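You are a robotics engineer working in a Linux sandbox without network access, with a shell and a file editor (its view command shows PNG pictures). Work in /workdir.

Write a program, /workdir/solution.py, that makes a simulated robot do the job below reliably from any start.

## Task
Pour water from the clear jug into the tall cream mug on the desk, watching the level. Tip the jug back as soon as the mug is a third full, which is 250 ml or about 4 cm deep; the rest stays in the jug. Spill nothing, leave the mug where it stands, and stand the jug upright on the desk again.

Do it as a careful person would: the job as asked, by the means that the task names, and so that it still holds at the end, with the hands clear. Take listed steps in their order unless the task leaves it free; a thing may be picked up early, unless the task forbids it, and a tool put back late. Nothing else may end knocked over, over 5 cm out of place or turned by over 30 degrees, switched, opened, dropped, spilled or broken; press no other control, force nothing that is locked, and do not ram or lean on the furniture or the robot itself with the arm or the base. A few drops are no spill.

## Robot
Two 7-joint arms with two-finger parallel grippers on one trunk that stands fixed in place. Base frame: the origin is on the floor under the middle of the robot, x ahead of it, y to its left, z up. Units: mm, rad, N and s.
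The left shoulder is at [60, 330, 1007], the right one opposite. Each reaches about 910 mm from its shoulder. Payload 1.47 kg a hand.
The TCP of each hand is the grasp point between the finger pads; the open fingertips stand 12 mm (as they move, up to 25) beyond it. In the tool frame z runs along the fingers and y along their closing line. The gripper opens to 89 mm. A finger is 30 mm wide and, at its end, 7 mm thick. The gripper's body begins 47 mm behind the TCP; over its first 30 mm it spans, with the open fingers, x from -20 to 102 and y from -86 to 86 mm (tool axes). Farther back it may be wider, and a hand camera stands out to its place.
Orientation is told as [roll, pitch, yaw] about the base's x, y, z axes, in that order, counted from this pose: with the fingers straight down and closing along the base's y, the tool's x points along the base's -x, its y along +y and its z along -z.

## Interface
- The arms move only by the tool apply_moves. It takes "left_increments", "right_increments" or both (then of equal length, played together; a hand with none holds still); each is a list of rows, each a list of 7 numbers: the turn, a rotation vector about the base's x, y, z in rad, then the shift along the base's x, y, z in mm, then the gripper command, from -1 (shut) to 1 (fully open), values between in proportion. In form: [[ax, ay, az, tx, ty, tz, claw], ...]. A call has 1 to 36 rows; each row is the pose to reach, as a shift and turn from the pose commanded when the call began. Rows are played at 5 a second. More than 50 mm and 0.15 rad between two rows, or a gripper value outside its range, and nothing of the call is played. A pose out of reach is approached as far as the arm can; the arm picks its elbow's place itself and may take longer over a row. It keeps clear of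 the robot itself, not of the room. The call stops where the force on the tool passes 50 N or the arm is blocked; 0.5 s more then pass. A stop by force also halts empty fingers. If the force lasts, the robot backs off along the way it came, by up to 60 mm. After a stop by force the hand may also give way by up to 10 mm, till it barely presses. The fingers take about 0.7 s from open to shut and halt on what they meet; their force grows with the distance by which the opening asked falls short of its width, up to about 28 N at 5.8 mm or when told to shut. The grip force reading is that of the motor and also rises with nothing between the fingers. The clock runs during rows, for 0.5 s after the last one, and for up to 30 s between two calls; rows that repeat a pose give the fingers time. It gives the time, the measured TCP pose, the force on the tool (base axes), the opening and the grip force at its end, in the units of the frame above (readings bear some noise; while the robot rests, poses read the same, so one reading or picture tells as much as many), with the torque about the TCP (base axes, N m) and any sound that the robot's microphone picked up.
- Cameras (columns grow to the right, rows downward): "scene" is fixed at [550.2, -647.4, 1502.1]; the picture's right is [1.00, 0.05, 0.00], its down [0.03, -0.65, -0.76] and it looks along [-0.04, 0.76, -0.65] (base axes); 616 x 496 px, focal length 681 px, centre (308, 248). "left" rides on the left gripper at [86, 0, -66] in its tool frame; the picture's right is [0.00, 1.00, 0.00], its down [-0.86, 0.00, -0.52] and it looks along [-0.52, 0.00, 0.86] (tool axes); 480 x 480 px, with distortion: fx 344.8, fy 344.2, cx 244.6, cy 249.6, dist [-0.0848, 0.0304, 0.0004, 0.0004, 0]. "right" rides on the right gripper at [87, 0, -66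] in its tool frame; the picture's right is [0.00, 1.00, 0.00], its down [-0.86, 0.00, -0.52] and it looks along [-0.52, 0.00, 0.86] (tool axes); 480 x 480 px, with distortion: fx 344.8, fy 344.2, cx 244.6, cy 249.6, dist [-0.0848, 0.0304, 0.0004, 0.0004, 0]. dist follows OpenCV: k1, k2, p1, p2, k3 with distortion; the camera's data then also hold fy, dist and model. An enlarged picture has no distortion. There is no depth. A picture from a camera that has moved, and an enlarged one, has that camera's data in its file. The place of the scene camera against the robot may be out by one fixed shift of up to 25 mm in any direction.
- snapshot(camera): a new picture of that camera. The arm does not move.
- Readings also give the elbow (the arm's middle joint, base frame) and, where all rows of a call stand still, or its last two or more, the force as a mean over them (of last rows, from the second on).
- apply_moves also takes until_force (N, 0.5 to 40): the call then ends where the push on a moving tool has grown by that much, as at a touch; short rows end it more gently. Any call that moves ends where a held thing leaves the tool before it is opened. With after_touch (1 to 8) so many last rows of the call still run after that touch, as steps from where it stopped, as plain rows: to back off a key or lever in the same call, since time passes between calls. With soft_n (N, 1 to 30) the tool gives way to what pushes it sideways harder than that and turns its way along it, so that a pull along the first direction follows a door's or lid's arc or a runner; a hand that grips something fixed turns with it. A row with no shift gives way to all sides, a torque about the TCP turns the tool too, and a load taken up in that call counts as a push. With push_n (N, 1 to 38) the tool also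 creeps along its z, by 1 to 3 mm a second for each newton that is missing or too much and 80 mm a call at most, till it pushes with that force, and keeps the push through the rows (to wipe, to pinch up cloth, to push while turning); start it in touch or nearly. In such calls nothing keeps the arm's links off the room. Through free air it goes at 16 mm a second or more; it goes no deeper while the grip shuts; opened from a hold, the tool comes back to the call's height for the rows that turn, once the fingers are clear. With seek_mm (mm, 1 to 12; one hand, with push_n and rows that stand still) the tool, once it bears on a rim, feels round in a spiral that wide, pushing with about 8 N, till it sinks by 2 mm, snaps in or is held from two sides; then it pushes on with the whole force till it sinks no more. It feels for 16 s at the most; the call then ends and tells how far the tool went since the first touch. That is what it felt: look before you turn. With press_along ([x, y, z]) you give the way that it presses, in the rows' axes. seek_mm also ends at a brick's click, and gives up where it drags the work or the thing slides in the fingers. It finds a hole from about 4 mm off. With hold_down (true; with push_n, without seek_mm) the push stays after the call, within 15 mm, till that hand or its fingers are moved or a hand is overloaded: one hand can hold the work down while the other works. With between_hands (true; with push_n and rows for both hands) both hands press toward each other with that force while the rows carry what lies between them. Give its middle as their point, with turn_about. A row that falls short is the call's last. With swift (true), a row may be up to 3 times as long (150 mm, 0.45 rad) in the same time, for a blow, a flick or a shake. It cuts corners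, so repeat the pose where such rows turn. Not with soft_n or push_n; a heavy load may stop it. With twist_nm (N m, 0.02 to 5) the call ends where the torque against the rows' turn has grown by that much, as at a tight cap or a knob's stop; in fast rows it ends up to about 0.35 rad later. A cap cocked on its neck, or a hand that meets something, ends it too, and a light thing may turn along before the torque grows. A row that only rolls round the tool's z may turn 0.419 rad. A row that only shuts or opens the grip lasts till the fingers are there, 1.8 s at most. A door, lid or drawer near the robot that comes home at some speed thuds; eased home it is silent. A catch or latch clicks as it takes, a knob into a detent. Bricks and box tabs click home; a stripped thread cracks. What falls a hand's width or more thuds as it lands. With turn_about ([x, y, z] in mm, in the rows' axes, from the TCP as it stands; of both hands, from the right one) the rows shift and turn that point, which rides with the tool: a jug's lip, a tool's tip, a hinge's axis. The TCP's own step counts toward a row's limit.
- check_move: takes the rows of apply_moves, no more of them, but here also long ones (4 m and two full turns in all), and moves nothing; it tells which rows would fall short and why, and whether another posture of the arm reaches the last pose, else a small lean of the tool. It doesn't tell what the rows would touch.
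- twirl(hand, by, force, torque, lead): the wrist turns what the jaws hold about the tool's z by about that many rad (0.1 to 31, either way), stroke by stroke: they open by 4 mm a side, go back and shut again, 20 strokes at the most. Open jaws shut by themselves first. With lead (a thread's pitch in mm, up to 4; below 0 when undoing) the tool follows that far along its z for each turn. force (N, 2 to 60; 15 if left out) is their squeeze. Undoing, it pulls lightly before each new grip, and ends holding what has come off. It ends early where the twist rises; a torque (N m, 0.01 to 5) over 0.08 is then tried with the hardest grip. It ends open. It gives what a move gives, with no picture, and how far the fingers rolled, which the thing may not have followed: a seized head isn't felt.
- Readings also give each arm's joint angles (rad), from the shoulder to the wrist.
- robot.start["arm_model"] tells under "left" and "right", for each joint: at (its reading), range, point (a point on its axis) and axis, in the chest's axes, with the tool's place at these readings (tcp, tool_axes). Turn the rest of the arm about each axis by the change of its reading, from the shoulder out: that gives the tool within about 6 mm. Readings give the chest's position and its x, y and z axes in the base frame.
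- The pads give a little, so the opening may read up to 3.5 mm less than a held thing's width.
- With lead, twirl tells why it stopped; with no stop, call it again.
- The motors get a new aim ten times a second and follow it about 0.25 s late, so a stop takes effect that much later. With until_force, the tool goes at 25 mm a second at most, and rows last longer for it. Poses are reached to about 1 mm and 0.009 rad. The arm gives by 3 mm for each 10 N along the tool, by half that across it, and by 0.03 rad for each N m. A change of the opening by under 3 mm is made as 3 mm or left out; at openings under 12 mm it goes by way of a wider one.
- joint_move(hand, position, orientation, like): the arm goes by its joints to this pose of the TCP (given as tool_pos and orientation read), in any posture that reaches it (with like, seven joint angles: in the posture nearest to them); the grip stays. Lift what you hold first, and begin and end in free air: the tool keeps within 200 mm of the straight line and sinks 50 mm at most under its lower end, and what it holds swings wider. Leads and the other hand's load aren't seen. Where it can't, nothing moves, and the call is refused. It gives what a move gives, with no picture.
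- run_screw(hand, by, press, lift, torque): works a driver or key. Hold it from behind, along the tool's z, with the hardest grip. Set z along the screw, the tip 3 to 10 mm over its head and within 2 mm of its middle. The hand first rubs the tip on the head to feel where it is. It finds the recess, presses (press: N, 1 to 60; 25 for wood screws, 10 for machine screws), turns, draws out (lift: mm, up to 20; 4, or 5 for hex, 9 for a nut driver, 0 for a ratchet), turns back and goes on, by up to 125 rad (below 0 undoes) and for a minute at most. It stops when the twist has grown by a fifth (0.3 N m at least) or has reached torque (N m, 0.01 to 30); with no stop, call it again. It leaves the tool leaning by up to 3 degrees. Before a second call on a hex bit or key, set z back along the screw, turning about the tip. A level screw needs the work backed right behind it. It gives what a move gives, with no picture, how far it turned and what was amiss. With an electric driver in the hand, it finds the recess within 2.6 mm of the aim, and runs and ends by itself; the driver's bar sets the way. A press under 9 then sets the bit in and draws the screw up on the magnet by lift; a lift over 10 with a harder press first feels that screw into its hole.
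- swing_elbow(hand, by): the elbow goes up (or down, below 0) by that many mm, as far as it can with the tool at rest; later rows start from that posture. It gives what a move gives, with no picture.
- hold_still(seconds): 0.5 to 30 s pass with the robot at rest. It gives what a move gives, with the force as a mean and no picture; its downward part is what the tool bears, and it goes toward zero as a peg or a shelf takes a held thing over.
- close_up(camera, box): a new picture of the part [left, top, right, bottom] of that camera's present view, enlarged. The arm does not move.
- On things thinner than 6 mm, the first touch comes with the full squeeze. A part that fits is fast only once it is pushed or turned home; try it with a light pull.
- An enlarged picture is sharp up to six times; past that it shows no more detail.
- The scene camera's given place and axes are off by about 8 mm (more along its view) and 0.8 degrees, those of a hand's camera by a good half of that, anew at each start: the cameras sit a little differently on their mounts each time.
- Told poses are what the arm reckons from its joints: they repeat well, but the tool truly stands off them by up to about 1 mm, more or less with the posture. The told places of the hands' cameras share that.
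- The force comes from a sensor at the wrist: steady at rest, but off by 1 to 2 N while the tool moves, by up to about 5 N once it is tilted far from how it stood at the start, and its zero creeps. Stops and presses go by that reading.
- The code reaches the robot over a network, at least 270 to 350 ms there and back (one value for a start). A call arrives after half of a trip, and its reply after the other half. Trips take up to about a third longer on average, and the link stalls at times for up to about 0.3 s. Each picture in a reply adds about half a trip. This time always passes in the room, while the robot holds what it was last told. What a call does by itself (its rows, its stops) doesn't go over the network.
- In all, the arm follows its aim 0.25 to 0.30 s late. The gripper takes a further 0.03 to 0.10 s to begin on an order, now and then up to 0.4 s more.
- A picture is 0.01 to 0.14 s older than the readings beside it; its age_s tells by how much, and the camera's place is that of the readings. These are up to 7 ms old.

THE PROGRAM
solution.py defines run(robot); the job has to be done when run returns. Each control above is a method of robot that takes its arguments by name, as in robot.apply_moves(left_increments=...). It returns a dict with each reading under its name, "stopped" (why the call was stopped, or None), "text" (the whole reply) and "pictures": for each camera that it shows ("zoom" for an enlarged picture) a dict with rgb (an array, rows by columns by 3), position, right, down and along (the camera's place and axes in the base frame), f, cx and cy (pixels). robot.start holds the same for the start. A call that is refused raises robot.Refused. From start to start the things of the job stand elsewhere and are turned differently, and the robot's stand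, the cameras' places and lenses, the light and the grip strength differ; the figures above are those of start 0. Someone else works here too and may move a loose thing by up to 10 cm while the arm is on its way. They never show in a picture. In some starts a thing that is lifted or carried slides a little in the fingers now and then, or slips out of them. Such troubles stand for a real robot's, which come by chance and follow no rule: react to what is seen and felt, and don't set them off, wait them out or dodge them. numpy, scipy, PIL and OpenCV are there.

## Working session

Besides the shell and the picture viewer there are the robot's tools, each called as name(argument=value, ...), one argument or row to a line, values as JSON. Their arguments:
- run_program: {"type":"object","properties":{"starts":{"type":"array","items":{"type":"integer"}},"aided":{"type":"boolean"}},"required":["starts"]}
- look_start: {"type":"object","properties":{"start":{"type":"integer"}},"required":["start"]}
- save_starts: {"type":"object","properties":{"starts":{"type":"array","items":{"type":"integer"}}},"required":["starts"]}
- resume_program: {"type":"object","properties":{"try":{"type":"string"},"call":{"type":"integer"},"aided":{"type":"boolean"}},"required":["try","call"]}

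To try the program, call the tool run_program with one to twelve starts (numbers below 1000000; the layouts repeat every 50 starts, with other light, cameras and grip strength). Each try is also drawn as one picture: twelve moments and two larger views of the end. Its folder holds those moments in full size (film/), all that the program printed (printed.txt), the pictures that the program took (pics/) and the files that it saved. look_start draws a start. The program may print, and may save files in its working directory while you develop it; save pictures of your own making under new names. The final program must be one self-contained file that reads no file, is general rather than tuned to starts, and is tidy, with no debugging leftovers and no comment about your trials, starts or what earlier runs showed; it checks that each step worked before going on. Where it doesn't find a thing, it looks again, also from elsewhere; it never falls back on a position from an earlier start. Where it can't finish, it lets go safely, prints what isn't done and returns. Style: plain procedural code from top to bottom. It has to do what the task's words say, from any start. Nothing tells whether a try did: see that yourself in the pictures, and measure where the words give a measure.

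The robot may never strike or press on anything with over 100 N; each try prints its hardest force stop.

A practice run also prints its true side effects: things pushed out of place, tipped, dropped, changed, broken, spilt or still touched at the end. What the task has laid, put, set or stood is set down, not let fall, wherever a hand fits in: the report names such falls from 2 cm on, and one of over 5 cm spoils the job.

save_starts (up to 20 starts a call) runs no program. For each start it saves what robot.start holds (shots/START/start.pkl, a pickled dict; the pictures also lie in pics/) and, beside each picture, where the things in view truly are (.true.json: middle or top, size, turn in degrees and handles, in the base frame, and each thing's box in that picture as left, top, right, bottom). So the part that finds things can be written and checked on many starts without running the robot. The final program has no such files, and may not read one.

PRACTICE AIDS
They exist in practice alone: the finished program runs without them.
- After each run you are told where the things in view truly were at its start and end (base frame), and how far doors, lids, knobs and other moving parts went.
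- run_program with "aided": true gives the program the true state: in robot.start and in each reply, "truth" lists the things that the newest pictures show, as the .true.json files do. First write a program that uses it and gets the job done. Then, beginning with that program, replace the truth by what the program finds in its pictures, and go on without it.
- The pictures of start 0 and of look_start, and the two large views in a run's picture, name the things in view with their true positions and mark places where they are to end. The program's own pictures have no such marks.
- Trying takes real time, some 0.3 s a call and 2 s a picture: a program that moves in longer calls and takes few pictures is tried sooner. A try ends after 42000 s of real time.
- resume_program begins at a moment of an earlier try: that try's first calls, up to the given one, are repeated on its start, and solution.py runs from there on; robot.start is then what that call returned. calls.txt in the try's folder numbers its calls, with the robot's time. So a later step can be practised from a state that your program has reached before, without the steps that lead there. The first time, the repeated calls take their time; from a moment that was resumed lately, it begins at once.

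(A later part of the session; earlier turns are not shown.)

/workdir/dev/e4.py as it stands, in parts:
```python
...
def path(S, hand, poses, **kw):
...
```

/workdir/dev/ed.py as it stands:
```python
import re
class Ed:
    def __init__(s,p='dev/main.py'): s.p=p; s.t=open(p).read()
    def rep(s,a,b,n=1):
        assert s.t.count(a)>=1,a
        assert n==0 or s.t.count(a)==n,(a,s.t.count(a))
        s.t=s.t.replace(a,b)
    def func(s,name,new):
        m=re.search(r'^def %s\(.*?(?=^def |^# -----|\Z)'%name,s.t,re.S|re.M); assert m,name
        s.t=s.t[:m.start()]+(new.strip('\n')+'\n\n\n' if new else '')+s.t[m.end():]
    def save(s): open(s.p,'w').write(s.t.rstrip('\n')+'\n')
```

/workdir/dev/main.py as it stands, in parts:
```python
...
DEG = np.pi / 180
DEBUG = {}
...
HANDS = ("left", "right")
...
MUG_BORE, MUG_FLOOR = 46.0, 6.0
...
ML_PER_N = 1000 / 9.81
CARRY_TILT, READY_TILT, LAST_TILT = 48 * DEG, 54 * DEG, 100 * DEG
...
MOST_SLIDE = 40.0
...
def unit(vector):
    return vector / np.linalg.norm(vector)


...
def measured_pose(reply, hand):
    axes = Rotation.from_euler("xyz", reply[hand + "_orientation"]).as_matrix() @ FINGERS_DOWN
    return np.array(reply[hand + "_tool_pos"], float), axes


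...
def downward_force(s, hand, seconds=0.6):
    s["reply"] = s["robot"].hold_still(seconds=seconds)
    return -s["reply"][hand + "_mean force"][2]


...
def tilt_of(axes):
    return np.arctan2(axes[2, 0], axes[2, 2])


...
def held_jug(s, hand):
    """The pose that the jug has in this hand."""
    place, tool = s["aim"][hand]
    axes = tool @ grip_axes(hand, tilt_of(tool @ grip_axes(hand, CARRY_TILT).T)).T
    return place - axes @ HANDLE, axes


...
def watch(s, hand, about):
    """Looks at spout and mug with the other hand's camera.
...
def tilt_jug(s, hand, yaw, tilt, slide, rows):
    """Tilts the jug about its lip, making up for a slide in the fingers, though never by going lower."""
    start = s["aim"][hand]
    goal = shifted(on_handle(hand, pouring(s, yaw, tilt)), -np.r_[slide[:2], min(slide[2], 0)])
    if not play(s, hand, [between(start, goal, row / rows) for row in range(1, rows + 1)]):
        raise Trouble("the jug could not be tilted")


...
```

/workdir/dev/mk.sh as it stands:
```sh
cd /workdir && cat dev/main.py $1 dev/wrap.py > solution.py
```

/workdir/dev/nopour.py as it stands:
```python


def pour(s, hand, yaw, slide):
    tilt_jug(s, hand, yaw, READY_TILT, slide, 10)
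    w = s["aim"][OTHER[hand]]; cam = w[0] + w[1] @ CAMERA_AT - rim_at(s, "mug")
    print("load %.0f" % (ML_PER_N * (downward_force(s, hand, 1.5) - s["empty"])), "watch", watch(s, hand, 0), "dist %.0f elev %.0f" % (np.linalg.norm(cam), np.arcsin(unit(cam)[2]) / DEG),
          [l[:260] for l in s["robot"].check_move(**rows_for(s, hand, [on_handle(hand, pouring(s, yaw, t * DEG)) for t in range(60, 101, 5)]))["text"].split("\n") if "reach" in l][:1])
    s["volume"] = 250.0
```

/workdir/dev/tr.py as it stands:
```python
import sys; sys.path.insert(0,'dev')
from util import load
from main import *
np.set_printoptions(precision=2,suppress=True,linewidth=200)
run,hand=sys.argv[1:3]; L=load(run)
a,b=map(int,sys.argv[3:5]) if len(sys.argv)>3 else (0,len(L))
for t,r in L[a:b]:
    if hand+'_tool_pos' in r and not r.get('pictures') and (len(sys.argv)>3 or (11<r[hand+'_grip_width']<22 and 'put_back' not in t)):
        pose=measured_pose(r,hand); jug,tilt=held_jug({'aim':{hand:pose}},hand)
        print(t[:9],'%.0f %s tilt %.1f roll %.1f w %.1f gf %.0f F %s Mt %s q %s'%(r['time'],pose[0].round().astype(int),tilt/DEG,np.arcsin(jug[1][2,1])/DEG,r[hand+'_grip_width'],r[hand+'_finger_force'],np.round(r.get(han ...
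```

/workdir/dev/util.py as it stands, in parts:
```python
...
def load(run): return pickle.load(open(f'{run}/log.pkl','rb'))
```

View /workdir/pics/m.png

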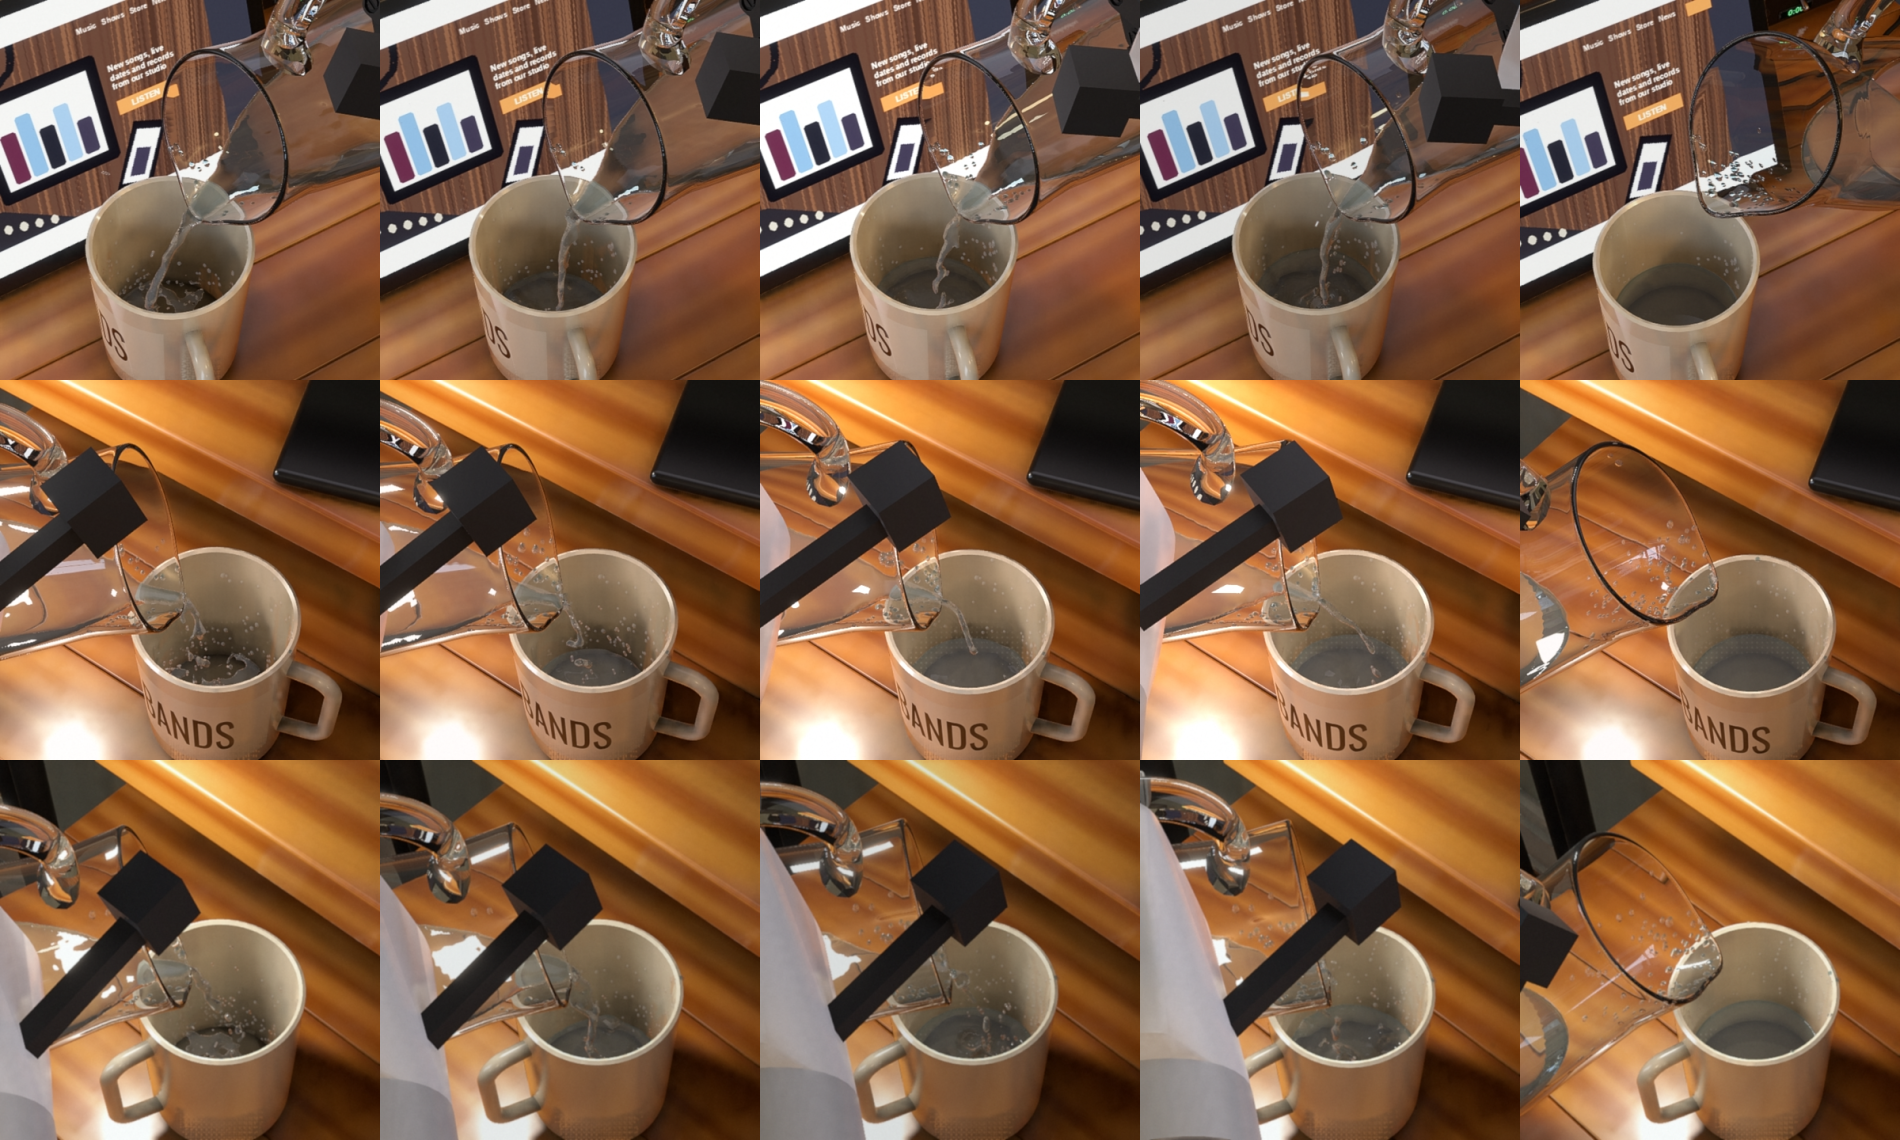

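```bash
cd /workdir && cat > /tmp/e.py <<'E'
import sys; sys.path.insert(0,'dev')
from ed import Ed
e=Ed()
i=e.t.index('# The pour\n'); j=e.t.index('AROUND = ')
e.t=e.t[:i]+'''# The pour
WANTED, ENOUGH = 250.0, 220.0
ML_PER_RAD = 24.0 / DEG   # what leaves the jug for more tilt, once the water runs
PORTION = 52.0            # the most for one step of tilt; enough for a steady stream, as a trickle sprays
RUN_ON = 25.0             # what still follows when the jug is tipped back

'''+e.t[j:]
e.rep('CARRY_TILT, READY_TILT, LAST_TILT = 48 * DEG, 54 * DEG, 100 * DEG','CARRY_TILT, READY_TILT, DRY_TILT, LAST_TILT = 48 * DEG, 54 * DEG, 63 * DEG, 100 * DEG')
e.rep('MUG_BORE, MUG_FLOOR = 46.0, 6.0','MUG_BORE, MUG_FLOOR = 46.0, 7.0')
e.func('pour','''
def blend(seen, weighed):
    return weighed if seen is None else 0.75 * seen + 0.25 * weighed


def pour(s, hand, yaw, slide):
    """Tilts the jug step by step, watching the level, and tips it back when that is reached or the mug has gone.

    Waves blur each reading, so the last few are averaged along the line on which the volume grows with
    the tilt. The weight that the hand loses tells where to look for the level.
    """
    tilt_jug(s, hand, yaw, READY_TILT, slide, 10)
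    before = s["volume"]
    gross = before + ML_PER_N * downward_force(s, hand, 2.0)
    print("load %.0f" % (gross - ML_PER_N * s["empty"]))
    tilt, offsets, in_place = DRY_TILT + before / ML_PER_RAD, [], True
    tilt_jug(s, hand, yaw, tilt, slide, 8 + int(before / 20))
    while in_place and tilt < LAST_TILT and np.linalg.norm(slide) < MOST_SLIDE:
        if offsets:
            missing = WANTED - RUN_ON - ML_PER_RAD * tilt - np.mean(offsets[-4:])
            if missing < 8:
                break
            tilt += missing / np.ceil(missing / PORTION) / ML_PER_RAD
        else:
            tilt += np.clip((WANTED - before) / 3, 20, 65) / ML_PER_RAD
        tilt_jug(s, hand, yaw, tilt, slide, 6)
        weighed = gross + ML_PER_N * s["reply"][hand + "_ft_force"][2]
        expected = (weighed + ML_PER_RAD * tilt + np.mean(offsets[-4:])) / 2 if offsets else max(weighed, before + 20)
        in_place, slide_seen, seen = watch(s, hand, expected)
        if slide_seen is not None:
            slide = slide + np.clip((slide_seen - slide) / 2, -6, 6)
        if offsets or (weighed > before + 90 if seen is None else seen > before + 15):
            s["volume"] = blend(seen, weighed)
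            offsets.append(s["volume"] - ML_PER_RAD * tilt)
        print("pour %.1f t %.1f weighed %.0f seen %s c %s slide %s %.2f" % (tilt / DEG, s["reply"]["time"], weighed, seen and round(seen), offsets and round(offsets[-1]), slide_seen, DEBUG["fit"]))
    for tilt in np.linspace(tilt, READY_TILT, 3)[1:]:
        tilt_jug(s, hand, yaw, tilt, slide, 5)
    downward_force(s, hand, 1.0)
    weighed = gross - ML_PER_N * downward_force(s, hand, 2.0)
    seen = watch(s, hand, weighed)[2]
    s["volume"] = max(blend(seen, weighed), 0)
    print("after weighed %.0f seen %s" % (weighed, seen))
''')
e.save()
E
python3 /tmp/e.py; sh dev/mk.sh "dev/nopour.py" && python3 -c "import solution"; sed -i 's/"watch", watch(s, hand, 0), //' dev/nopour.py; sh dev/mk.sh "dev/nopour.py"
```

```text
(no output)
```

run_program(
  starts=[51,53,54,55,57,58,60,61],
  aided=true,
)

```text
start 51: the program ran to its end; ended at 421 s after 264 calls; force stops 0; side effects: none; picture: runs/023_start51/film.png
truly, at the start (base frame, mm): water jug middle [726.0, -159.0, 845.0], turned -67.0 degrees; mug middle [816.0, 290.0, 808.0], turned 84.0 degrees
truly, at the end (base frame, mm): water jug middle [682.0, -129.0, 845.0], turned 50.0 degrees; mug middle [816.0, 290.0, 808.0], turned 84.0 degrees
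truly, parts that move: little desk lamp power button slides from 0 (shut) to 3 (open) mm: -0 at the start, -0 to -0 on the way, -0 at the end; audio interface gain knob turns from 0 (shut) to 270 (open) degrees: 0 at the start, 0 to 0 on the way, 0 at the end; audio interface phantom switch turns from 0 (shut) to 50 (open) degrees: -0 at the start, -0 to -0 on the way, -0 at the end; audio interface monitor knob turns from 0 (shut) to 270 (open) degrees: 135 at the start, 135 to 135 on the way, 135 at the end; tablet power button slides from 0 (shut) to 1 (open) mm: -0 at the start, -0 to -0 on the way, -0 at the end; far screen power button slides from 0 (shut) to 2 (open) mm: -0 at the start, -0 to -0 on the way, -0 at the end
45 survey   jug err [ 0.1 -2.4] -0.3 mug err [-0.8 -0.2] corner [592. 602.]
82 shift_jug   jug err [8.9 7.8] 4.7 mug err [-0.8 -0.2] by right lean to [ 697. -128.] 44
94 look_again   jug err [-0.2 -2. ] -0.4 mug err [-1.2 -0. ]
172 shift_jug   jug err [5.6 6. ] -0.4 mug err [-1.2 -0. ] by right to [ 672. -153.] -27
184 look_again   jug err [ 0.5 -1.6] -0.0 mug err [-1.2 -0.1]
260 shift_jug   jug err [-6.7  6. ] 1.7 mug err [-1.2 -0.1] by right lean to [ 672. -153.] 42
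272 look_again   jug err [0.6 0.5] 0.1 mug err [-1.  -0.3]
302 take_handle True  jug err [-0.4  0.5] 0.1 mug err [-1.  -0.3] left
slide True [-14.2  -3.    8.5] 0.93314767
load 1269 dist 500 elev 58 ['every row is in reach']
339 pour   jug tilt 52 mug err [-1.   0.3]
400 put_back   jug err [14.3 -9.2] -9.9 mug err [-1.   0.3]
421 look_again   jug err [0.2 1.3] 0.2 mug err [-1.1 -0.2]
Done: the mug holds about 250 ml and the jug stands on the desk.

start 53: the program ran to its end; ended at 288 s after 180 calls; force stops 0; side effects: none; picture: runs/023_start53/film.png
truly, at the start (base frame, mm): water jug middle [689.0, -219.0, 845.0], turned 110.0 degrees; mug middle [679.0, 96.0, 808.0], turned -140.0 degrees
truly, at the end (base frame, mm): water jug middle [647.0, -209.0, 845.0], turned 54.0 degrees; mug middle [679.0, 96.0, 808.0], turned -140.0 degrees
truly, parts that move: tablet power button slides from 0 (shut) to 1 (open) mm: -0 at the start, -0 to -0 on the way, -0 at the end; audio interface gain knob turns from 0 (shut) to 270 (open) degrees: 0 at the start, 0 to 0 on the way, 0 at the end; audio interface phantom switch turns from 0 (shut) to 50 (open) degrees: -0 at the start, -0 to -0 on the way, -0 at the end; audio interface monitor knob turns from 0 (shut) to 270 (open) degrees: 135 at the start, 135 to 135 on the way, 135 at the end; little desk lamp power button slides from 0 (shut) to 3 (open) mm: -0 at the start, -0 to -0 on the way, -0 at the end; far screen power button slides from 0 (shut) to 2 (open) mm: -0 at the start, -0 to -0 on the way, -0 at the end
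45 survey   jug err [-1.8  0.9] -0.1 mug err [-0.5 -2.2] corner [532. 614.]
125 shift_jug   jug err [ 7.6 -6.6] 1.3 mug err [-0.5 -2.2] by right to [ 637. -241.] 55
137 look_again   jug err [0.9 1.3] -0.9 mug err [-0.4 -2.2]
171 take_handle True  jug err [0.9 0.3] -0.9 mug err [-0.4 -2.2] left
slide True [-8.3  4.8  1.3] 0.98449314
load 1351 dist 500 elev 58 ['every row is in reach']
208 pour   jug tilt 55 mug err [-0.1 -1.8]
268 put_back   jug err [-1.1 -2.7] -0.9 mug err [-0.1 -1.8]
288 look_again   jug err [0.8 1.2] -0.5 mug err [-0.5 -2.5]
Done: the mug holds about 250 ml and the jug stands on the desk.

start 54: the program ran to its end; ended at 287 s after 213 calls; force stops 0; side effects: none; picture: runs/023_start54/film.png
truly, at the start (base frame, mm): water jug middle [673.0, -204.0, 845.0], turned 163.0 degrees; mug middle [639.0, 57.0, 808.0], turned -70.0 degrees
truly, at the end (base frame, mm): water jug middle [661.0, -224.0, 845.0], turned -48.0 degrees; mug middle [639.0, 57.0, 808.0], turned -70.0 degrees
truly, parts that move: audio interface phantom switch turns from 0 (shut) to 50 (open) degrees: -0 at the start, -0 to -0 on the way, -0 at the end; audio interface gain knob turns from 0 (shut) to 270 (open) degrees: 0 at the start, 0 to 0 on the way, 0 at the end; audio interface monitor knob turns from 0 (shut) to 270 (open) degrees: 135 at the start, 135 to 135 on the way, 135 at the end; tablet power button slides from 0 (shut) to 1 (open) mm: -0 at the start, -0 to -0 on the way, -0 at the end; far screen power button slides from 0 (shut) to 2 (open) mm: -0 at the start, -0 to -0 on the way, -0 at the end; near screen power button slides from 0 (shut) to 2 (open) mm: -0 at the start, -0 to -0 on the way, -0 at the end
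43 survey   jug err [-2.3 -0.6] 0.7 mug err [ 0.6 -1.6] corner [532. 594.]
133 shift_jug   jug err [ -4.6 -10. ] 0.7 mug err [ 0.6 -1.6] by right to [ 637. -211.] -48
145 look_again   jug err [ 1.9 -3.5] -0.6 mug err [ 0.2 -1.4]
183 take_handle True  jug err [ 0.9 -2.5] -0.6 mug err [ 0.2 -1.4] right
slide True [-9.4 -5.9 -0.2] 0.92294306
load 1346 dist 499 elev 58 ['every row is in reach']
211 pour   jug tilt 54 mug err [-1.2 -1.8]
267 put_back   jug err [ 0.2 -0.2] -1.6 mug err [-1.2 -1.8]
287 look_again   jug err [ 1.3 -2.6] -0.6 mug err [ 0.1 -1.3]
Done: the mug holds about 250 ml and the jug stands on the desk.

start 55: the program ran to its end; ended at 300 s after 183 calls; force stops 0; side effects: none; picture: runs/023_start55/film.png
truly, at the start (base frame, mm): water jug middle [600.0, -135.0, 845.0], turned -77.0 degrees; mug middle [639.0, 330.0, 808.0], turned -17.0 degrees
truly, at the end (base frame, mm): water jug middle [608.0, -92.0, 845.0], turned 53.0 degrees; mug middle [639.0, 330.0, 808.0], turned -17.0 degrees
truly, parts that move: tablet power button slides from 0 (shut) to 1 (open) mm: -0 at the start, -0 to -0 on the way, -0 at the end; audio interface phantom switch turns from 0 (shut) to 50 (open) degrees: -0 at the start, -0 to -0 on the way, -0 at the end; audio interface monitor knob turns from 0 (shut) to 270 (open) degrees: 135 at the start, 135 to 135 on the way, 135 at the end; little desk lamp power button slides from 0 (shut) to 3 (open) mm: -0 at the start, -0 to -0 on the way, -0 at the end; audio interface gain knob turns from 0 (shut) to 270 (open) degrees: 0 at the start, 0 to 0 on the way, 0 at the end; far screen power button slides from 0 (shut) to 2 (open) mm: -0 at the start, -0 to -0 on the way, -0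 at the end
46 survey   jug err [ 0.2 -2. ] -1.7 mug err [-0.6  0.9] corner [524. 648.]
131 shift_jug   jug err [-3.6 13.1] -1.8 mug err [-0.6  0.9] by right to [ 604. -107.] 41
144 look_again   jug err [0.9 2.1] -1.0 mug err [-0.6  1.3]
177 take_handle True  jug err [1.2 1.8] 0.0 mug err [-0.6  1.3] left
slide True [-12.6   0.1   4.1] 0.967646
load 1336 dist 501 elev 58 ['every row is in reach']
215 pour   jug tilt 54 mug err [1.4 1.3]
278 put_back   jug err [16.5 -4.8] -11.0 mug err [1.4 1.3]
300 look_again   jug err [0.4 3.1] -1.0 mug err [-0.5  1. ]
Done: the mug holds about 250 ml and the jug stands on the desk.

start 57: the program ran to its end; ended at 288 s after 193 calls; force stops 0; side effects: water jug tipped; spilled 496 ml or g; something was spilt; picture: runs/023_start57/film.png
truly, at the start (base frame, mm): water jug middle [682.0, -277.0, 845.0], turned 83.0 degrees; mug middle [709.0, 178.0, 808.0], turned 123.0 degrees
truly, at the end (base frame, mm): water jug middle [639.0, 305.0, 786.0], turned -36.0 degrees; mug middle [713.0, 182.0, 808.0], turned 118.0 degrees
truly, parts that move: audio interface phantom switch turns from 0 (shut) to 50 (open) degrees: -0 at the start, -0 to -0 on the way, -0 at the end; audio interface gain knob turns from 0 (shut) to 270 (open) degrees: 0 at the start, 0 to 0 on the way, 0 at the end; audio interface monitor knob turns from 0 (shut) to 270 (open) degrees: 135 at the start, 135 to 135 on the way, 135 at the end; little desk lamp power button slides from 0 (shut) to 3 (open) mm: -0 at the start, -0 to -0 on the way, -0 at the end; far screen power button slides from 0 (shut) to 2 (open) mm: -0 at the start, -0 to -0 on the way, -0 at the end
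45 survey   jug err [-1.8  3.3] 0.2 mug err [-0.5  0.9] corner [582. 566.]
120 shift_jug   jug err [ 9.4 -1.8] 0.9 mug err [-0.5  0.9] by right to [ 662. -214.] 58
132 look_again   jug err [-1.1  3.1] 0.5 mug err [-0.6  0.6]
165 take_handle True  jug err [-1.1  2.1] 0.5 mug err [-0.6  0.6] left
Putting the jug back, since the handle has slipped out of the fingers.
223 put_back   jug tilt 44 mug err [-0.6  0.6]
   ~ search heard: thud
Not done, since the jug is not to be seen standing on the desk. The mug holds about 0 of 250 ml.

start 58: the program ran to its end; ended at 287 s after 185 calls; force stops 0; side effects: none; picture: runs/023_start58/film.png
truly, at the start (base frame, mm): water jug middle [627.0, -152.0, 845.0], turned -67.0 degrees; mug middle [653.0, 281.0, 808.0], turned 171.0 degrees
truly, at the end (base frame, mm): water jug middle [623.0, -110.0, 845.0], turned 50.0 degrees; mug middle [653.0, 281.0, 808.0], turned 171.0 degrees
truly, parts that move: tablet power button slides from 0 (shut) to 1 (open) mm: -0 at the start, -0 to -0 on the way, -0 at the end; audio interface phantom switch turns from 0 (shut) to 50 (open) degrees: -0 at the start, -0 to -0 on the way, -0 at the end; audio interface monitor knob turns from 0 (shut) to 270 (open) degrees: 135 at the start, 135 to 135 on the way, 135 at the end; little desk lamp power button slides from 0 (shut) to 3 (open) mm: -0 at the start, -0 to -0 on the way, -0 at the end; audio interface gain knob turns from 0 (shut) to 270 (open) degrees: 0 at the start, 0 to 0 on the way, 0 at the end; far screen power button slides from 0 (shut) to 2 (open) mm: -0 at the start, -0 to -0 on the way, -0 at the end
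43 survey   jug err [-0.3 -2.2] -0.4 mug err [-1.6  0.2] corner [534. 656.]
126 shift_jug   jug err [-3.  12.4] -0.3 mug err [-1.6  0.2] by right to [ 614. -124.] 41
137 look_again   jug err [0.6 1.7] -0.4 mug err [-1.5  0.7]
170 take_handle True  jug err [-0.1  0.4] 0.6 mug err [-1.5  0.7] left
slide True [-16.7   1.4   4.2] 0.98605347
load 1344 dist 499 elev 58 ['every row is in reach']
207 pour   jug tilt 55 mug err [-3.   0.5]
266 put_back   jug err [11.6 -4.3] -9.4 mug err [-3.   0.5]
286 look_again   jug err [-0.1  2.4] -0.5 mug err [-1.6  0.2]
Done: the mug holds about 250 ml and the jug stands on the desk.

start 60: the program ran to its end; ended at 281 s after 162 calls; force stops 0; side effects: none; picture: runs/023_start60/film.png
truly, at the start (base frame, mm): water jug middle [598.0, 98.0, 845.0], turned 96.0 degrees; mug middle [763.0, 278.0, 808.0], turned -61.0 degrees
truly, at the end (base frame, mm): water jug middle [640.0, 45.0, 845.0], turned 71.0 degrees; mug middle [763.0, 278.0, 808.0], turned -61.0 degrees
truly, parts that move: tablet power button slides from 0 (shut) to 1 (open) mm: -0 at the start, -0 to -0 on the way, -0 at the end; little desk lamp power button slides from 0 (shut) to 3 (open) mm: -0 at the start, -0 to -0 on the way, -0 at the end; far screen power button slides from 0 (shut) to 2 (open) mm: -0 at the start, -0 to -0 on the way, -0 at the end; audio interface gain knob turns from 0 (shut) to 270 (open) degrees: 0 at the start, 0 to 0 on the way, 0 at the end
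47 survey   jug err [-0.9  1.9] -0.1 mug err [ 1.4 -0.8] corner [536. 598.]
124 shift_jug   jug err [10.6  2.1] 0.8 mug err [ 1.4 -0.8] by left to [641.  18.] 72
138 look_again   jug err [1.9 2.3] 0.7 mug err [ 1.4 -0.8]
168 take_handle True  jug err [0.9 1.3] 0.7 mug err [ 1.4 -0.8] left
slide True [-13.4  -1.    1.5] 0.8797595
load 1322 dist 500 elev 58 ['every row is in reach']
202 pour   jug tilt 55 mug err [ 0.9 -0.5]
260 put_back   jug err [ 0.9 -1.7] 0.7 mug err [ 0.9 -0.5]
281 look_again   jug err [1.5 2.4] 1.0 mug err [ 1.5 -1.1]
Done: the mug holds about 250 ml and the jug stands on the desk.

start 61: the program ran to its end; ended at 281 s after 167 calls; force stops 0; side effects: none; picture: runs/023_start61/film.png
truly, at the start (base frame, mm): water jug middle [677.0, -39.0, 845.0], turned -21.0 degrees; mug middle [729.0, 325.0, 808.0], turned -64.0 degrees
truly, at the end (base frame, mm): water jug middle [687.0, -23.0, 845.0], turned 47.0 degrees; mug middle [729.0, 325.0, 808.0], turned -64.0 degrees
truly, parts that move: tablet power button slides from 0 (shut) to 1 (open) mm: -0 at the start, -0 to -0 on the way, -0 at the end; little desk lamp power button slides from 0 (shut) to 3 (open) mm: -0 at the start, -0 to -0 on the way, -0 at the end; audio interface gain knob turns from 0 (shut) to 270 (open) degrees: 0 at the start, 0 to 0 on the way, 0 at the end; audio interface phantom switch turns from 0 (shut) to 50 (open) degrees: -0 at the start, -0 to -0 on the way, -0 at the end; audio interface monitor knob turns from 0 (shut) to 270 (open) degrees: 135 at the start, 135 to 135 on the way, 135 at the end; far screen power button slides from 0 (shut) to 2 (open) mm: -0 at the start, -0 to -0 on the way, -0 at the end
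45 survey   jug err [ 1.7 -1. ] -0.9 mug err [ 0.6 -0.7] corner [530. 642.]
121 shift_jug   jug err [-6.9  5.4] 1.5 mug err [ 0.6 -0.7] by right lean to [660. -38.] 48
133 look_again   jug err [0.9 0.7] -0.2 mug err [ 0.5 -0.8]
162 take_handle True  jug err [-0.1  0.7] -0.2 mug err [ 0.5 -0.8] left
slide True [-8.  -1.5  4.9] 0.9211962
load 1357 dist 500 elev 58 ['every row is in reach']
198 pour   jug tilt 53 mug err [ 1.1 -2.6]
261 put_back   jug err [-1.1 -0.3] -0.2 mug err [ 1.1 -2.6]
281 look_again   jug err [0.2 1.3] -0.9 mug err [ 0.9 -0.6]
Done: the mug holds about 250 ml and the jug stands on the desk.
```

View /workdir/runs/023_start57/film.png

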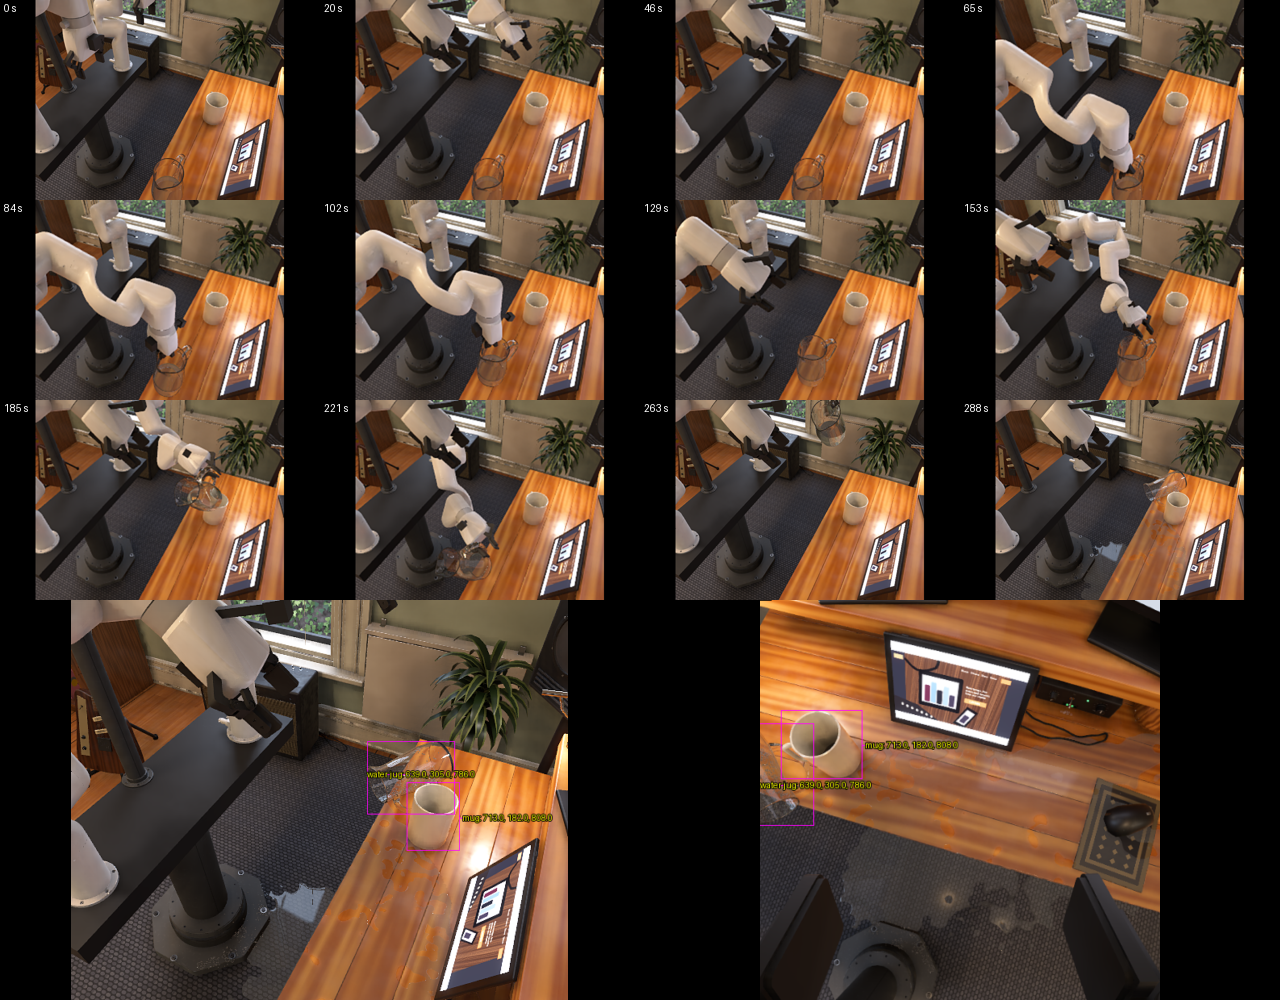

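```bash
cd /workdir && sed -i 's/jug,tilt=held_jug({.aim.:{hand:pose}},hand)/jug=held_jug({"aim":{hand:pose}},hand); tilt=tilt_of(jug[1])/' dev/tr.py && python3 - <<'E'
import sys; sys.path.insert(0,'dev')
from util import load
L=load('runs/023_start57')
print([ (t) for t,r in L if 'take_handle' in t][-1], len(L))
E
python3 dev/tr.py runs/023_start57 left 86 125; grep -n "" runs/023_start57/calls.txt | sed -n 128,175p | cut -c1-150
```

```text
086_take_handle 153
086_take_ 165 [ 708 -121  877] tilt -0.4 roll -0.2 w 15.6 gf 27 F [-2.6 -2.4  1.8] Mt [ 0.02 -0.27 -0.35] q [ 0.5  1.2  0.2  1.4  0.  -1.  -0.1]
087_start 172 [ 626 -249  947] tilt 48.0 roll 0.2 w 15.6 gf 27 F [ -0.5  -0.2 -12. ] Mt [-0.11 -0.13  0.19] q [ 1.   1.2 -0.2  1.2  0.5 -0.8 -1. ]
088_start 175 [ 626 -250  977] tilt 48.1 roll 0.2 w 15.6 gf 28 F [ -0.4  -0.1 -12.6] Mt [-0.08 -0.13  0.25] q [ 1.   1.1 -0.2  1.3  0.5 -0.8 -1. ]
089_start 176 [ 626 -249  976] tilt 48.1 roll 0.2 w 15.6 gf 28 F [ -0.4  -0.2 -12.6] Mt [-0.06 -0.15  0.25] q [ 1.   1.1 -0.2  1.3  0.5 -0.8 -1. ]
090_start 179 [ 626 -250 1115] tilt 48.2 roll 0.2 w 15.6 gf 28 F [ -0.3  -0.4 -12.5] Mt [-0.05 -0.13  0.24] q [ 1.1  0.8 -0.2  1.3  0.7 -0.6 -1.2]
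091_start 185 [ 695   45 1116] tilt 47.9 roll 0.4 w 17.7 gf 25 F [ -0.4  -0.3 -12.8] Mt [0.1  0.03 0.26] q [ 0.6  0.4 -0.2  2.   0.  -0.9 -0.7]
092_start 191 [ 765  340 1116] tilt 48.1 roll 0.1 w 4.1 gf 25 F [ -0.4  -0.4 -12.5] Mt [0.3  0.2  0.39] q [ 0.   0.5 -0.3  1.8 -0.6 -0.9 -0.3]
093_put_b 192 [ 765  340 1116] tilt 48.1 roll 0.1 w 4.1 gf 26 F [ -0.4  -0.5 -12.5] Mt [0.29 0.18 0.39] q [ 0.   0.5 -0.3  1.8 -0.6 -0.9 -0.3]
094_put_b 193 [ 765  340 1116] tilt 48.1 roll 0.1 w 4.1 gf 25 F [ -0.4  -0.5 -12.5] Mt [0.3  0.19 0.39] q [ 0.   0.5 -0.3  1.8 -0.6 -0.9 -0.3]
095_put_b 194 [ 765  340 1116] tilt 48.1 roll 0.1 w 4.1 gf 25 F [ -0.3  -0.5 -12.4] Mt [0.3  0.19 0.39] q [ 0.   0.5 -0.3  1.8 -0.6 -0.9 -0.3]
096_put_b 195 [ 765  340 1116] tilt 48.1 roll 0.1 w 4.1 gf 25 F [ -0.3  -0.5 -12.5] Mt [0.31 0.19 0.39] q [ 0.   0.5 -0.3  1.8 -0.6 -0.9 -0.3]
097_put_b 197 [ 765  340 1116] tilt 48.1 roll 0.1 w 4.1 gf 26 F [ -0.3  -0.4 -12.5] Mt [0.3  0.17 0.38] q [ 0.   0.5 -0.3  1.8 -0.6 -0.9 -0.3]
098_put_b 203 [ 700   54 1116] tilt 47.9 roll 0.2 w 4.1 gf 26 F [ -0.1  -0.2 -12.9] Mt [0.31 0.27 0.38] q [ 0.5  0.4 -0.1  2.  -0.  -0.9 -0.7]
099_put_b 208 [ 637 -233 1114] tilt 47.9 roll 0.5 w 4.1 gf 25 F [ -0.3  -0.2 -12.6] Mt [0.28 0.22 0.37] q [ 1.   0.8 -0.2  1.4  0.6 -0.6 -1.1]
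100_put_b 211 [ 642 -225  983] tilt 40.4 roll 0.6 w 4.1 gf 25 F [ -0.3  -0.5 -12.9] Mt [0.3  0.26 0.54] q [ 0.9  1.  -0.1  1.4  0.4 -0.8 -0.9]
101_put_b 215 [ 642 -224  953] tilt 40.1 roll 0.4 w 4.1 gf 25 F [ -0.3  -0.3 -12.5] Mt [0.25 0.24 0.55] q [ 0.9  1.1 -0.1  1.3  0.4 -0.9 -0.8]
102_put_b 218 [ 642 -224  944] tilt 39.9 roll 0.4 w 4.1 gf 25 F [-0.2  0.3 -8.6] Mt [0.15 0.15 0.51] q [ 0.9  1.1 -0.1  1.3  0.4 -0.9 -0.8]
103_put_b 221 [ 643 -225  955] tilt 39.8 roll -0.4 w 43.5 gf 0 F [0.4 0.4 2.8] Mt [-0.11 -0.18  0.05] q [ 0.9  1.1 -0.1  1.3  0.4 -0.9 -0.8]
104_put_b 223 [ 582 -188  942] tilt 40.5 roll -0.3 w 45.2 gf 4 F [-0.9 -1.2 -9.9] Mt [0.12 0.12 0.26] q [ 1.   1.  -0.1  1.7  0.4 -1.1 -0.8]
105_start 225 [ 583 -186 1046] tilt 40.8 roll -0.4 w 45.6 gf 3 F [  0.2  -0.5 -12.7] Mt [0.28 0.25 0.38] q [ 1.   0.7 -0.1  1.8  0.4 -1.  -0.9]
106_start 229 [ 559  228 1287] tilt 3.4 roll 43.3 w 43.5 gf 0 F [ -1.5  -0.5 -12.9] Mt [0.3  0.   0.24] q [ 0.2 -0.3 -0.   1.8 -0.   0.9  0. ]
107_start 231 [ 561  228 1282] tilt 4.8 roll 43.5 w 87.7 gf 0 F [ -0.3  -0.2 -12.6] Mt [0.46 0.01 0.41] q [ 0.2 -0.3 -0.   1.8 -0.   0.9  0. ]
108_look_ 233 [ 598  194 1103] tilt 4.2 roll 35.4 w 87.7 gf 0 F [ -0.7   0.  -12.6] Mt [0.38 0.1  0.47] q [ 0.2 -0.2  0.   2.3 -0.   0.1  0. ]
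110_look_ 236 [ 560  227 1287] tilt 4.6 roll 43.6 w 87.7 gf 0 F [ -0.3  -0.1 -13.1] Mt [0.44 0.06 0.42] q [ 0.2 -0.3  0.   1.8 -0.   0.9  0. ]
111_look_ 237 [ 560  228 1288] tilt 4.6 roll 43.4 w 87.7 gf 0 F [ -0.3  -0.2 -12.8] Mt [0.48 0.02 0.38] q [ 0.2 -0.3  0.   1.8 -0.   0.9  0. ]
112_look_ 239 [ 560  227 1288] tilt 4.7 roll 43.4 w 87.7 gf 0 F [ -0.2   0.1 -12.8] Mt [0.43 0.04 0.42] q [ 0.2 -0.3  0.   1.8 -0.   0.9  0. ]
115_look_ 242 [ 560  227 1288] tilt 4.7 roll 43.4 w 87.7 gf 0 F [ -0.5   0.  -12.9] Mt [0.41 0.06 0.43] q [ 0.2 -0.3  0.   1.8 -0.   0.9  0. ]
116_look_ 243 [ 560  228 1288] tilt 4.7 roll 43.4 w 87.7 gf 0 F [ -0.2  -0.2 -12.8] Mt [0.43 0.05 0.4 ] q [ 0.2 -0.3  0.   1.8 -0.   0.9  0. ]
117_searc 244 [ 560  228 1288] tilt 4.6 roll 43.4 w 87.7 gf 0 F [ -0.2  -0.1 -12.8] Mt [0.44 0.04 0.4 ] q [ 0.2 -0.3  0.   1.8 -0.   0.9  0. ]
119_searc 246 [ 560  227 1288] tilt 4.6 roll 43.4 w 87.7 gf 0 F [ -0.4  -0.2 -12.9] Mt [0.44 0.06 0.41] q [ 0.2 -0.3  0.   1.8 -0.   0.9  0. ]
120_searc 247 [ 560  227 1288] tilt 4.7 roll 43.4 w 87.7 gf 0 F [ -0.2  -0.1 -12.9] Mt [0.45 0.04 0.41] q [ 0.2 -0.3  0.   1.8 -0.   0.9  0. ]
121_searc 248 [ 560  228 1288] tilt 4.7 roll 43.4 w 87.7 gf 0 F [ -0.2  -0.2 -12.9] Mt [0.44 0.07 0.39] q [ 0.2 -0.3  0.   1.8 -0.   0.9  0. ]
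123_searc 250 [ 560  228 1288] tilt 4.6 roll 43.4 w 87.7 gf 0 F [ -0.3  -0.1 -12.9] Mt [0.45 0.06 0.4 ] q [ 0.2 -0.3  0.   1.8 -0.   0.9  0. ]
124_searc 251 [ 560  227 1288] tilt 4.7 roll 43.4 w 87.7 gf 0 F [ -0.2  -0.2 -12.9] Mt [0.44 0.05 0.41] q [ 0.2 -0.3  0.   1.8 -0.   0.9  0. ]
128:128 179.4 s check_move
129:129 185.1 s apply_moves
130:130 190.7 s apply_moves
131:131 192.2 s hold_still
132:132 193.2 s apply_moves
133:133 194.3 s joint_move
134:134 195.4 s apply_moves
135:135 195.7 s check_move
136:136 196.8 s apply_moves
137:137 202.7 s apply_moves
138:138 207.8 s apply_moves
139:139 210.6 s apply_moves
140:140 215.3 s apply_moves
141:141 218.1 s apply_moves
142:142 220.8 s apply_moves
143:143 223.4 s apply_moves
144:144 225.4 s apply_moves
145:145 228.6 s joint_move
146:146 230.8 s apply_moves
147:147 231.2 s check_move
148:148 233.4 s apply_moves
149:149 233.7 s close_up
150:150 235.8 s joint_move
151:151 236.9 s apply_moves
152:152 237.2 s check_move
153:153 239.1 s apply_moves
154:154 239.4 s close_up
155:155 240.1 s snapshot
156:156 242.1 s joint_move
157:157 243.2 s apply_moves
158:158 244.2 s apply_moves
159:159 244.6 s snapshot
160:160 246.0 s joint_move
161:161 247.1 s apply_moves
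162:162 248.2 s apply_moves
163:163 248.5 s snapshot
164:164 250.1 s joint_move
165:165 251.1 s apply_moves
166:166 251.6 s snapshot
167:167 253.6 s apply_moves
168:168 253.9 s snapshot
169:169 255.5 s joint_move
170:170 256.6 s apply_moves
171:171 258.2 s apply_moves
172:172 258.7 s snapshot
173:173 261.1 s joint_move
174:174 263.0 s apply_moves
175:175 263.3 s snapshot
```

```bash
cd /workdir && python3 - <<'E'
import sys; sys.path.insert(0,'dev')
from util import load
from main import *
import glob
np.set_printoptions(precision=2,suppress=True,linewidth=200)
for run in sorted(glob.glob('runs/02[123]_*')):
    L=load(run); out=[]; first=None
    for t,r in L:
        if r.get('pictures') or 'left_tool_pos' not in r: continue
        for h in HANDS:
            if (11<r[h+'_grip_width']<22 or first is not None and 2<r[h+'_grip_width']<22 and hh==h):
                pose=measured_pose(r,h); jug=held_jug({'aim':{h:pose}},h); tilt=tilt_of(jug[1])
                F=np.array(r[h+'_ft_force']); M=np.array(r[h+'_moment'])
                if tilt>39*DEG and F[2]<-8 and pose[0][2]>940 and 'pour' not in t[3:]:
                    ahead=unit(pose[1][:,2]*[1,1,0]); lever=1000*(M@np.cross(Z,ahead))/12.8
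                    if first is None: first=lever; hh=h
                    out.append('%s%.0f'%('p' if 'put' in t else '',lever-first))
    print(run[5:],'%.0f'%first,' '.join(out))
E
sed -n 118,130p runs/023_start57/calls.txt
```

```text
021_start13 1 0 1 3 3 6 4 5 3 6 4 p4 p5 p4 p4 p4 p-0 p1 p-1 p1 p-6 p-6
021_start21 -30 0 1 2 2 7 13 13 15 11 11 11 p12 p12 p12 p11 p11 p1 p-2 p-1 p3 p1 p4
021_start27 -5 0 1 1 -1 4 3 5 6 5 3 6 p5 p5 p5 p5 p5 p6 p3 p3 p1 p-0 p-1
021_start9 19 0 -2 -2 -3 -12 -10 -11 -13 -15 -14 p-15 p-11 p-15 p-15 p-14 p-12 p-10 p-7 p-13 p-15
022_start0 23 0 1 0 0 -1 -6 -0 -1 -2 -2 p-2 p-3 p-3 p-1 p-3 p-0 p1 p4 p-4
022_start2 -10 0 -3 -1 -3 -1 0 -1 0 -1 0 -0 -1 -0 3 0 -0 -0 p1 p-1 p-2 p-1 p-0 p-2 p-3 p-1 p-2 p-3 p-5
022_start21 -20 0 2 -1 3 5 14 12 16 14 11 13 p13 p12 p12 p12 p11 p4 p-13 p-9 p-8 p-9 p-8
022_start9 16 0 -5 -3 -8 -9 -6 -13 -13 -8 -6 p-7 p-6 p-8 p-5 p-9 p-9 p-9 p-9 p-12
023_start51 3 0 3 -1 -1 7 6 7 5 3 -0 0 p0 p2 p1 p2 p3 p-2 p-16 p-13 p-9 p-11 p-10
023_start53 -19 0 -1 2 1 4 6 5 2 0 3 1 p3 p4 p5 p3 p2 p3 p1 p3 p4 p-1 p2
023_start54 -1 0 -3 -2 2 -3 -2 -2 1 -5 -4 p-4 p-4 p-4 p-4 p-3 p3 p-1 p2 p-1 p-4
023_start55 1 0 0 2 1 -3 -11 -12 -8 -14 -13 -15 p-14 p-13 p-16 p-15 p-13 p-13 p-11 p-12 p-13 p-9 p-9
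023_start57 13 0 -2 -2 -3 -21 -41 p-39 p-40 p-40 p-41 p-39 p-45 p-41 p-43 p-40 p-29
023_start58 -1 0 -2 -2 -7 -4 -6 -7 -6 -10 -8 -8 p-8 p-7 p-8 p-8 p-9 p-7 p-11 p-11 p-10 p-8 p-8
023_start60 -3 0 1 1 -0 3 3 3 1 3 2 p2 p2 p3 p2 p2 p3 p1 p1 p1 p-4 p-2
023_start61 -2 0 2 0 -2 4 2 3 5 2 4 6 p5 p5 p3 p5 p5 p1 p2 p4 p4 p-1 p2
118 159.1 s hold_still
119 161.3 s apply_moves
120 161.6 s close_up
121 162.1 s snapshot
122 164.3 s joint_move
123 165.3 s apply_moves
124 172.2 s apply_moves
125 175.0 s apply_moves
126 176.4 s hold_still
127 179.1 s apply_moves
128 179.4 s check_move
129 185.1 s apply_moves
130 190.7 s apply_moves
```

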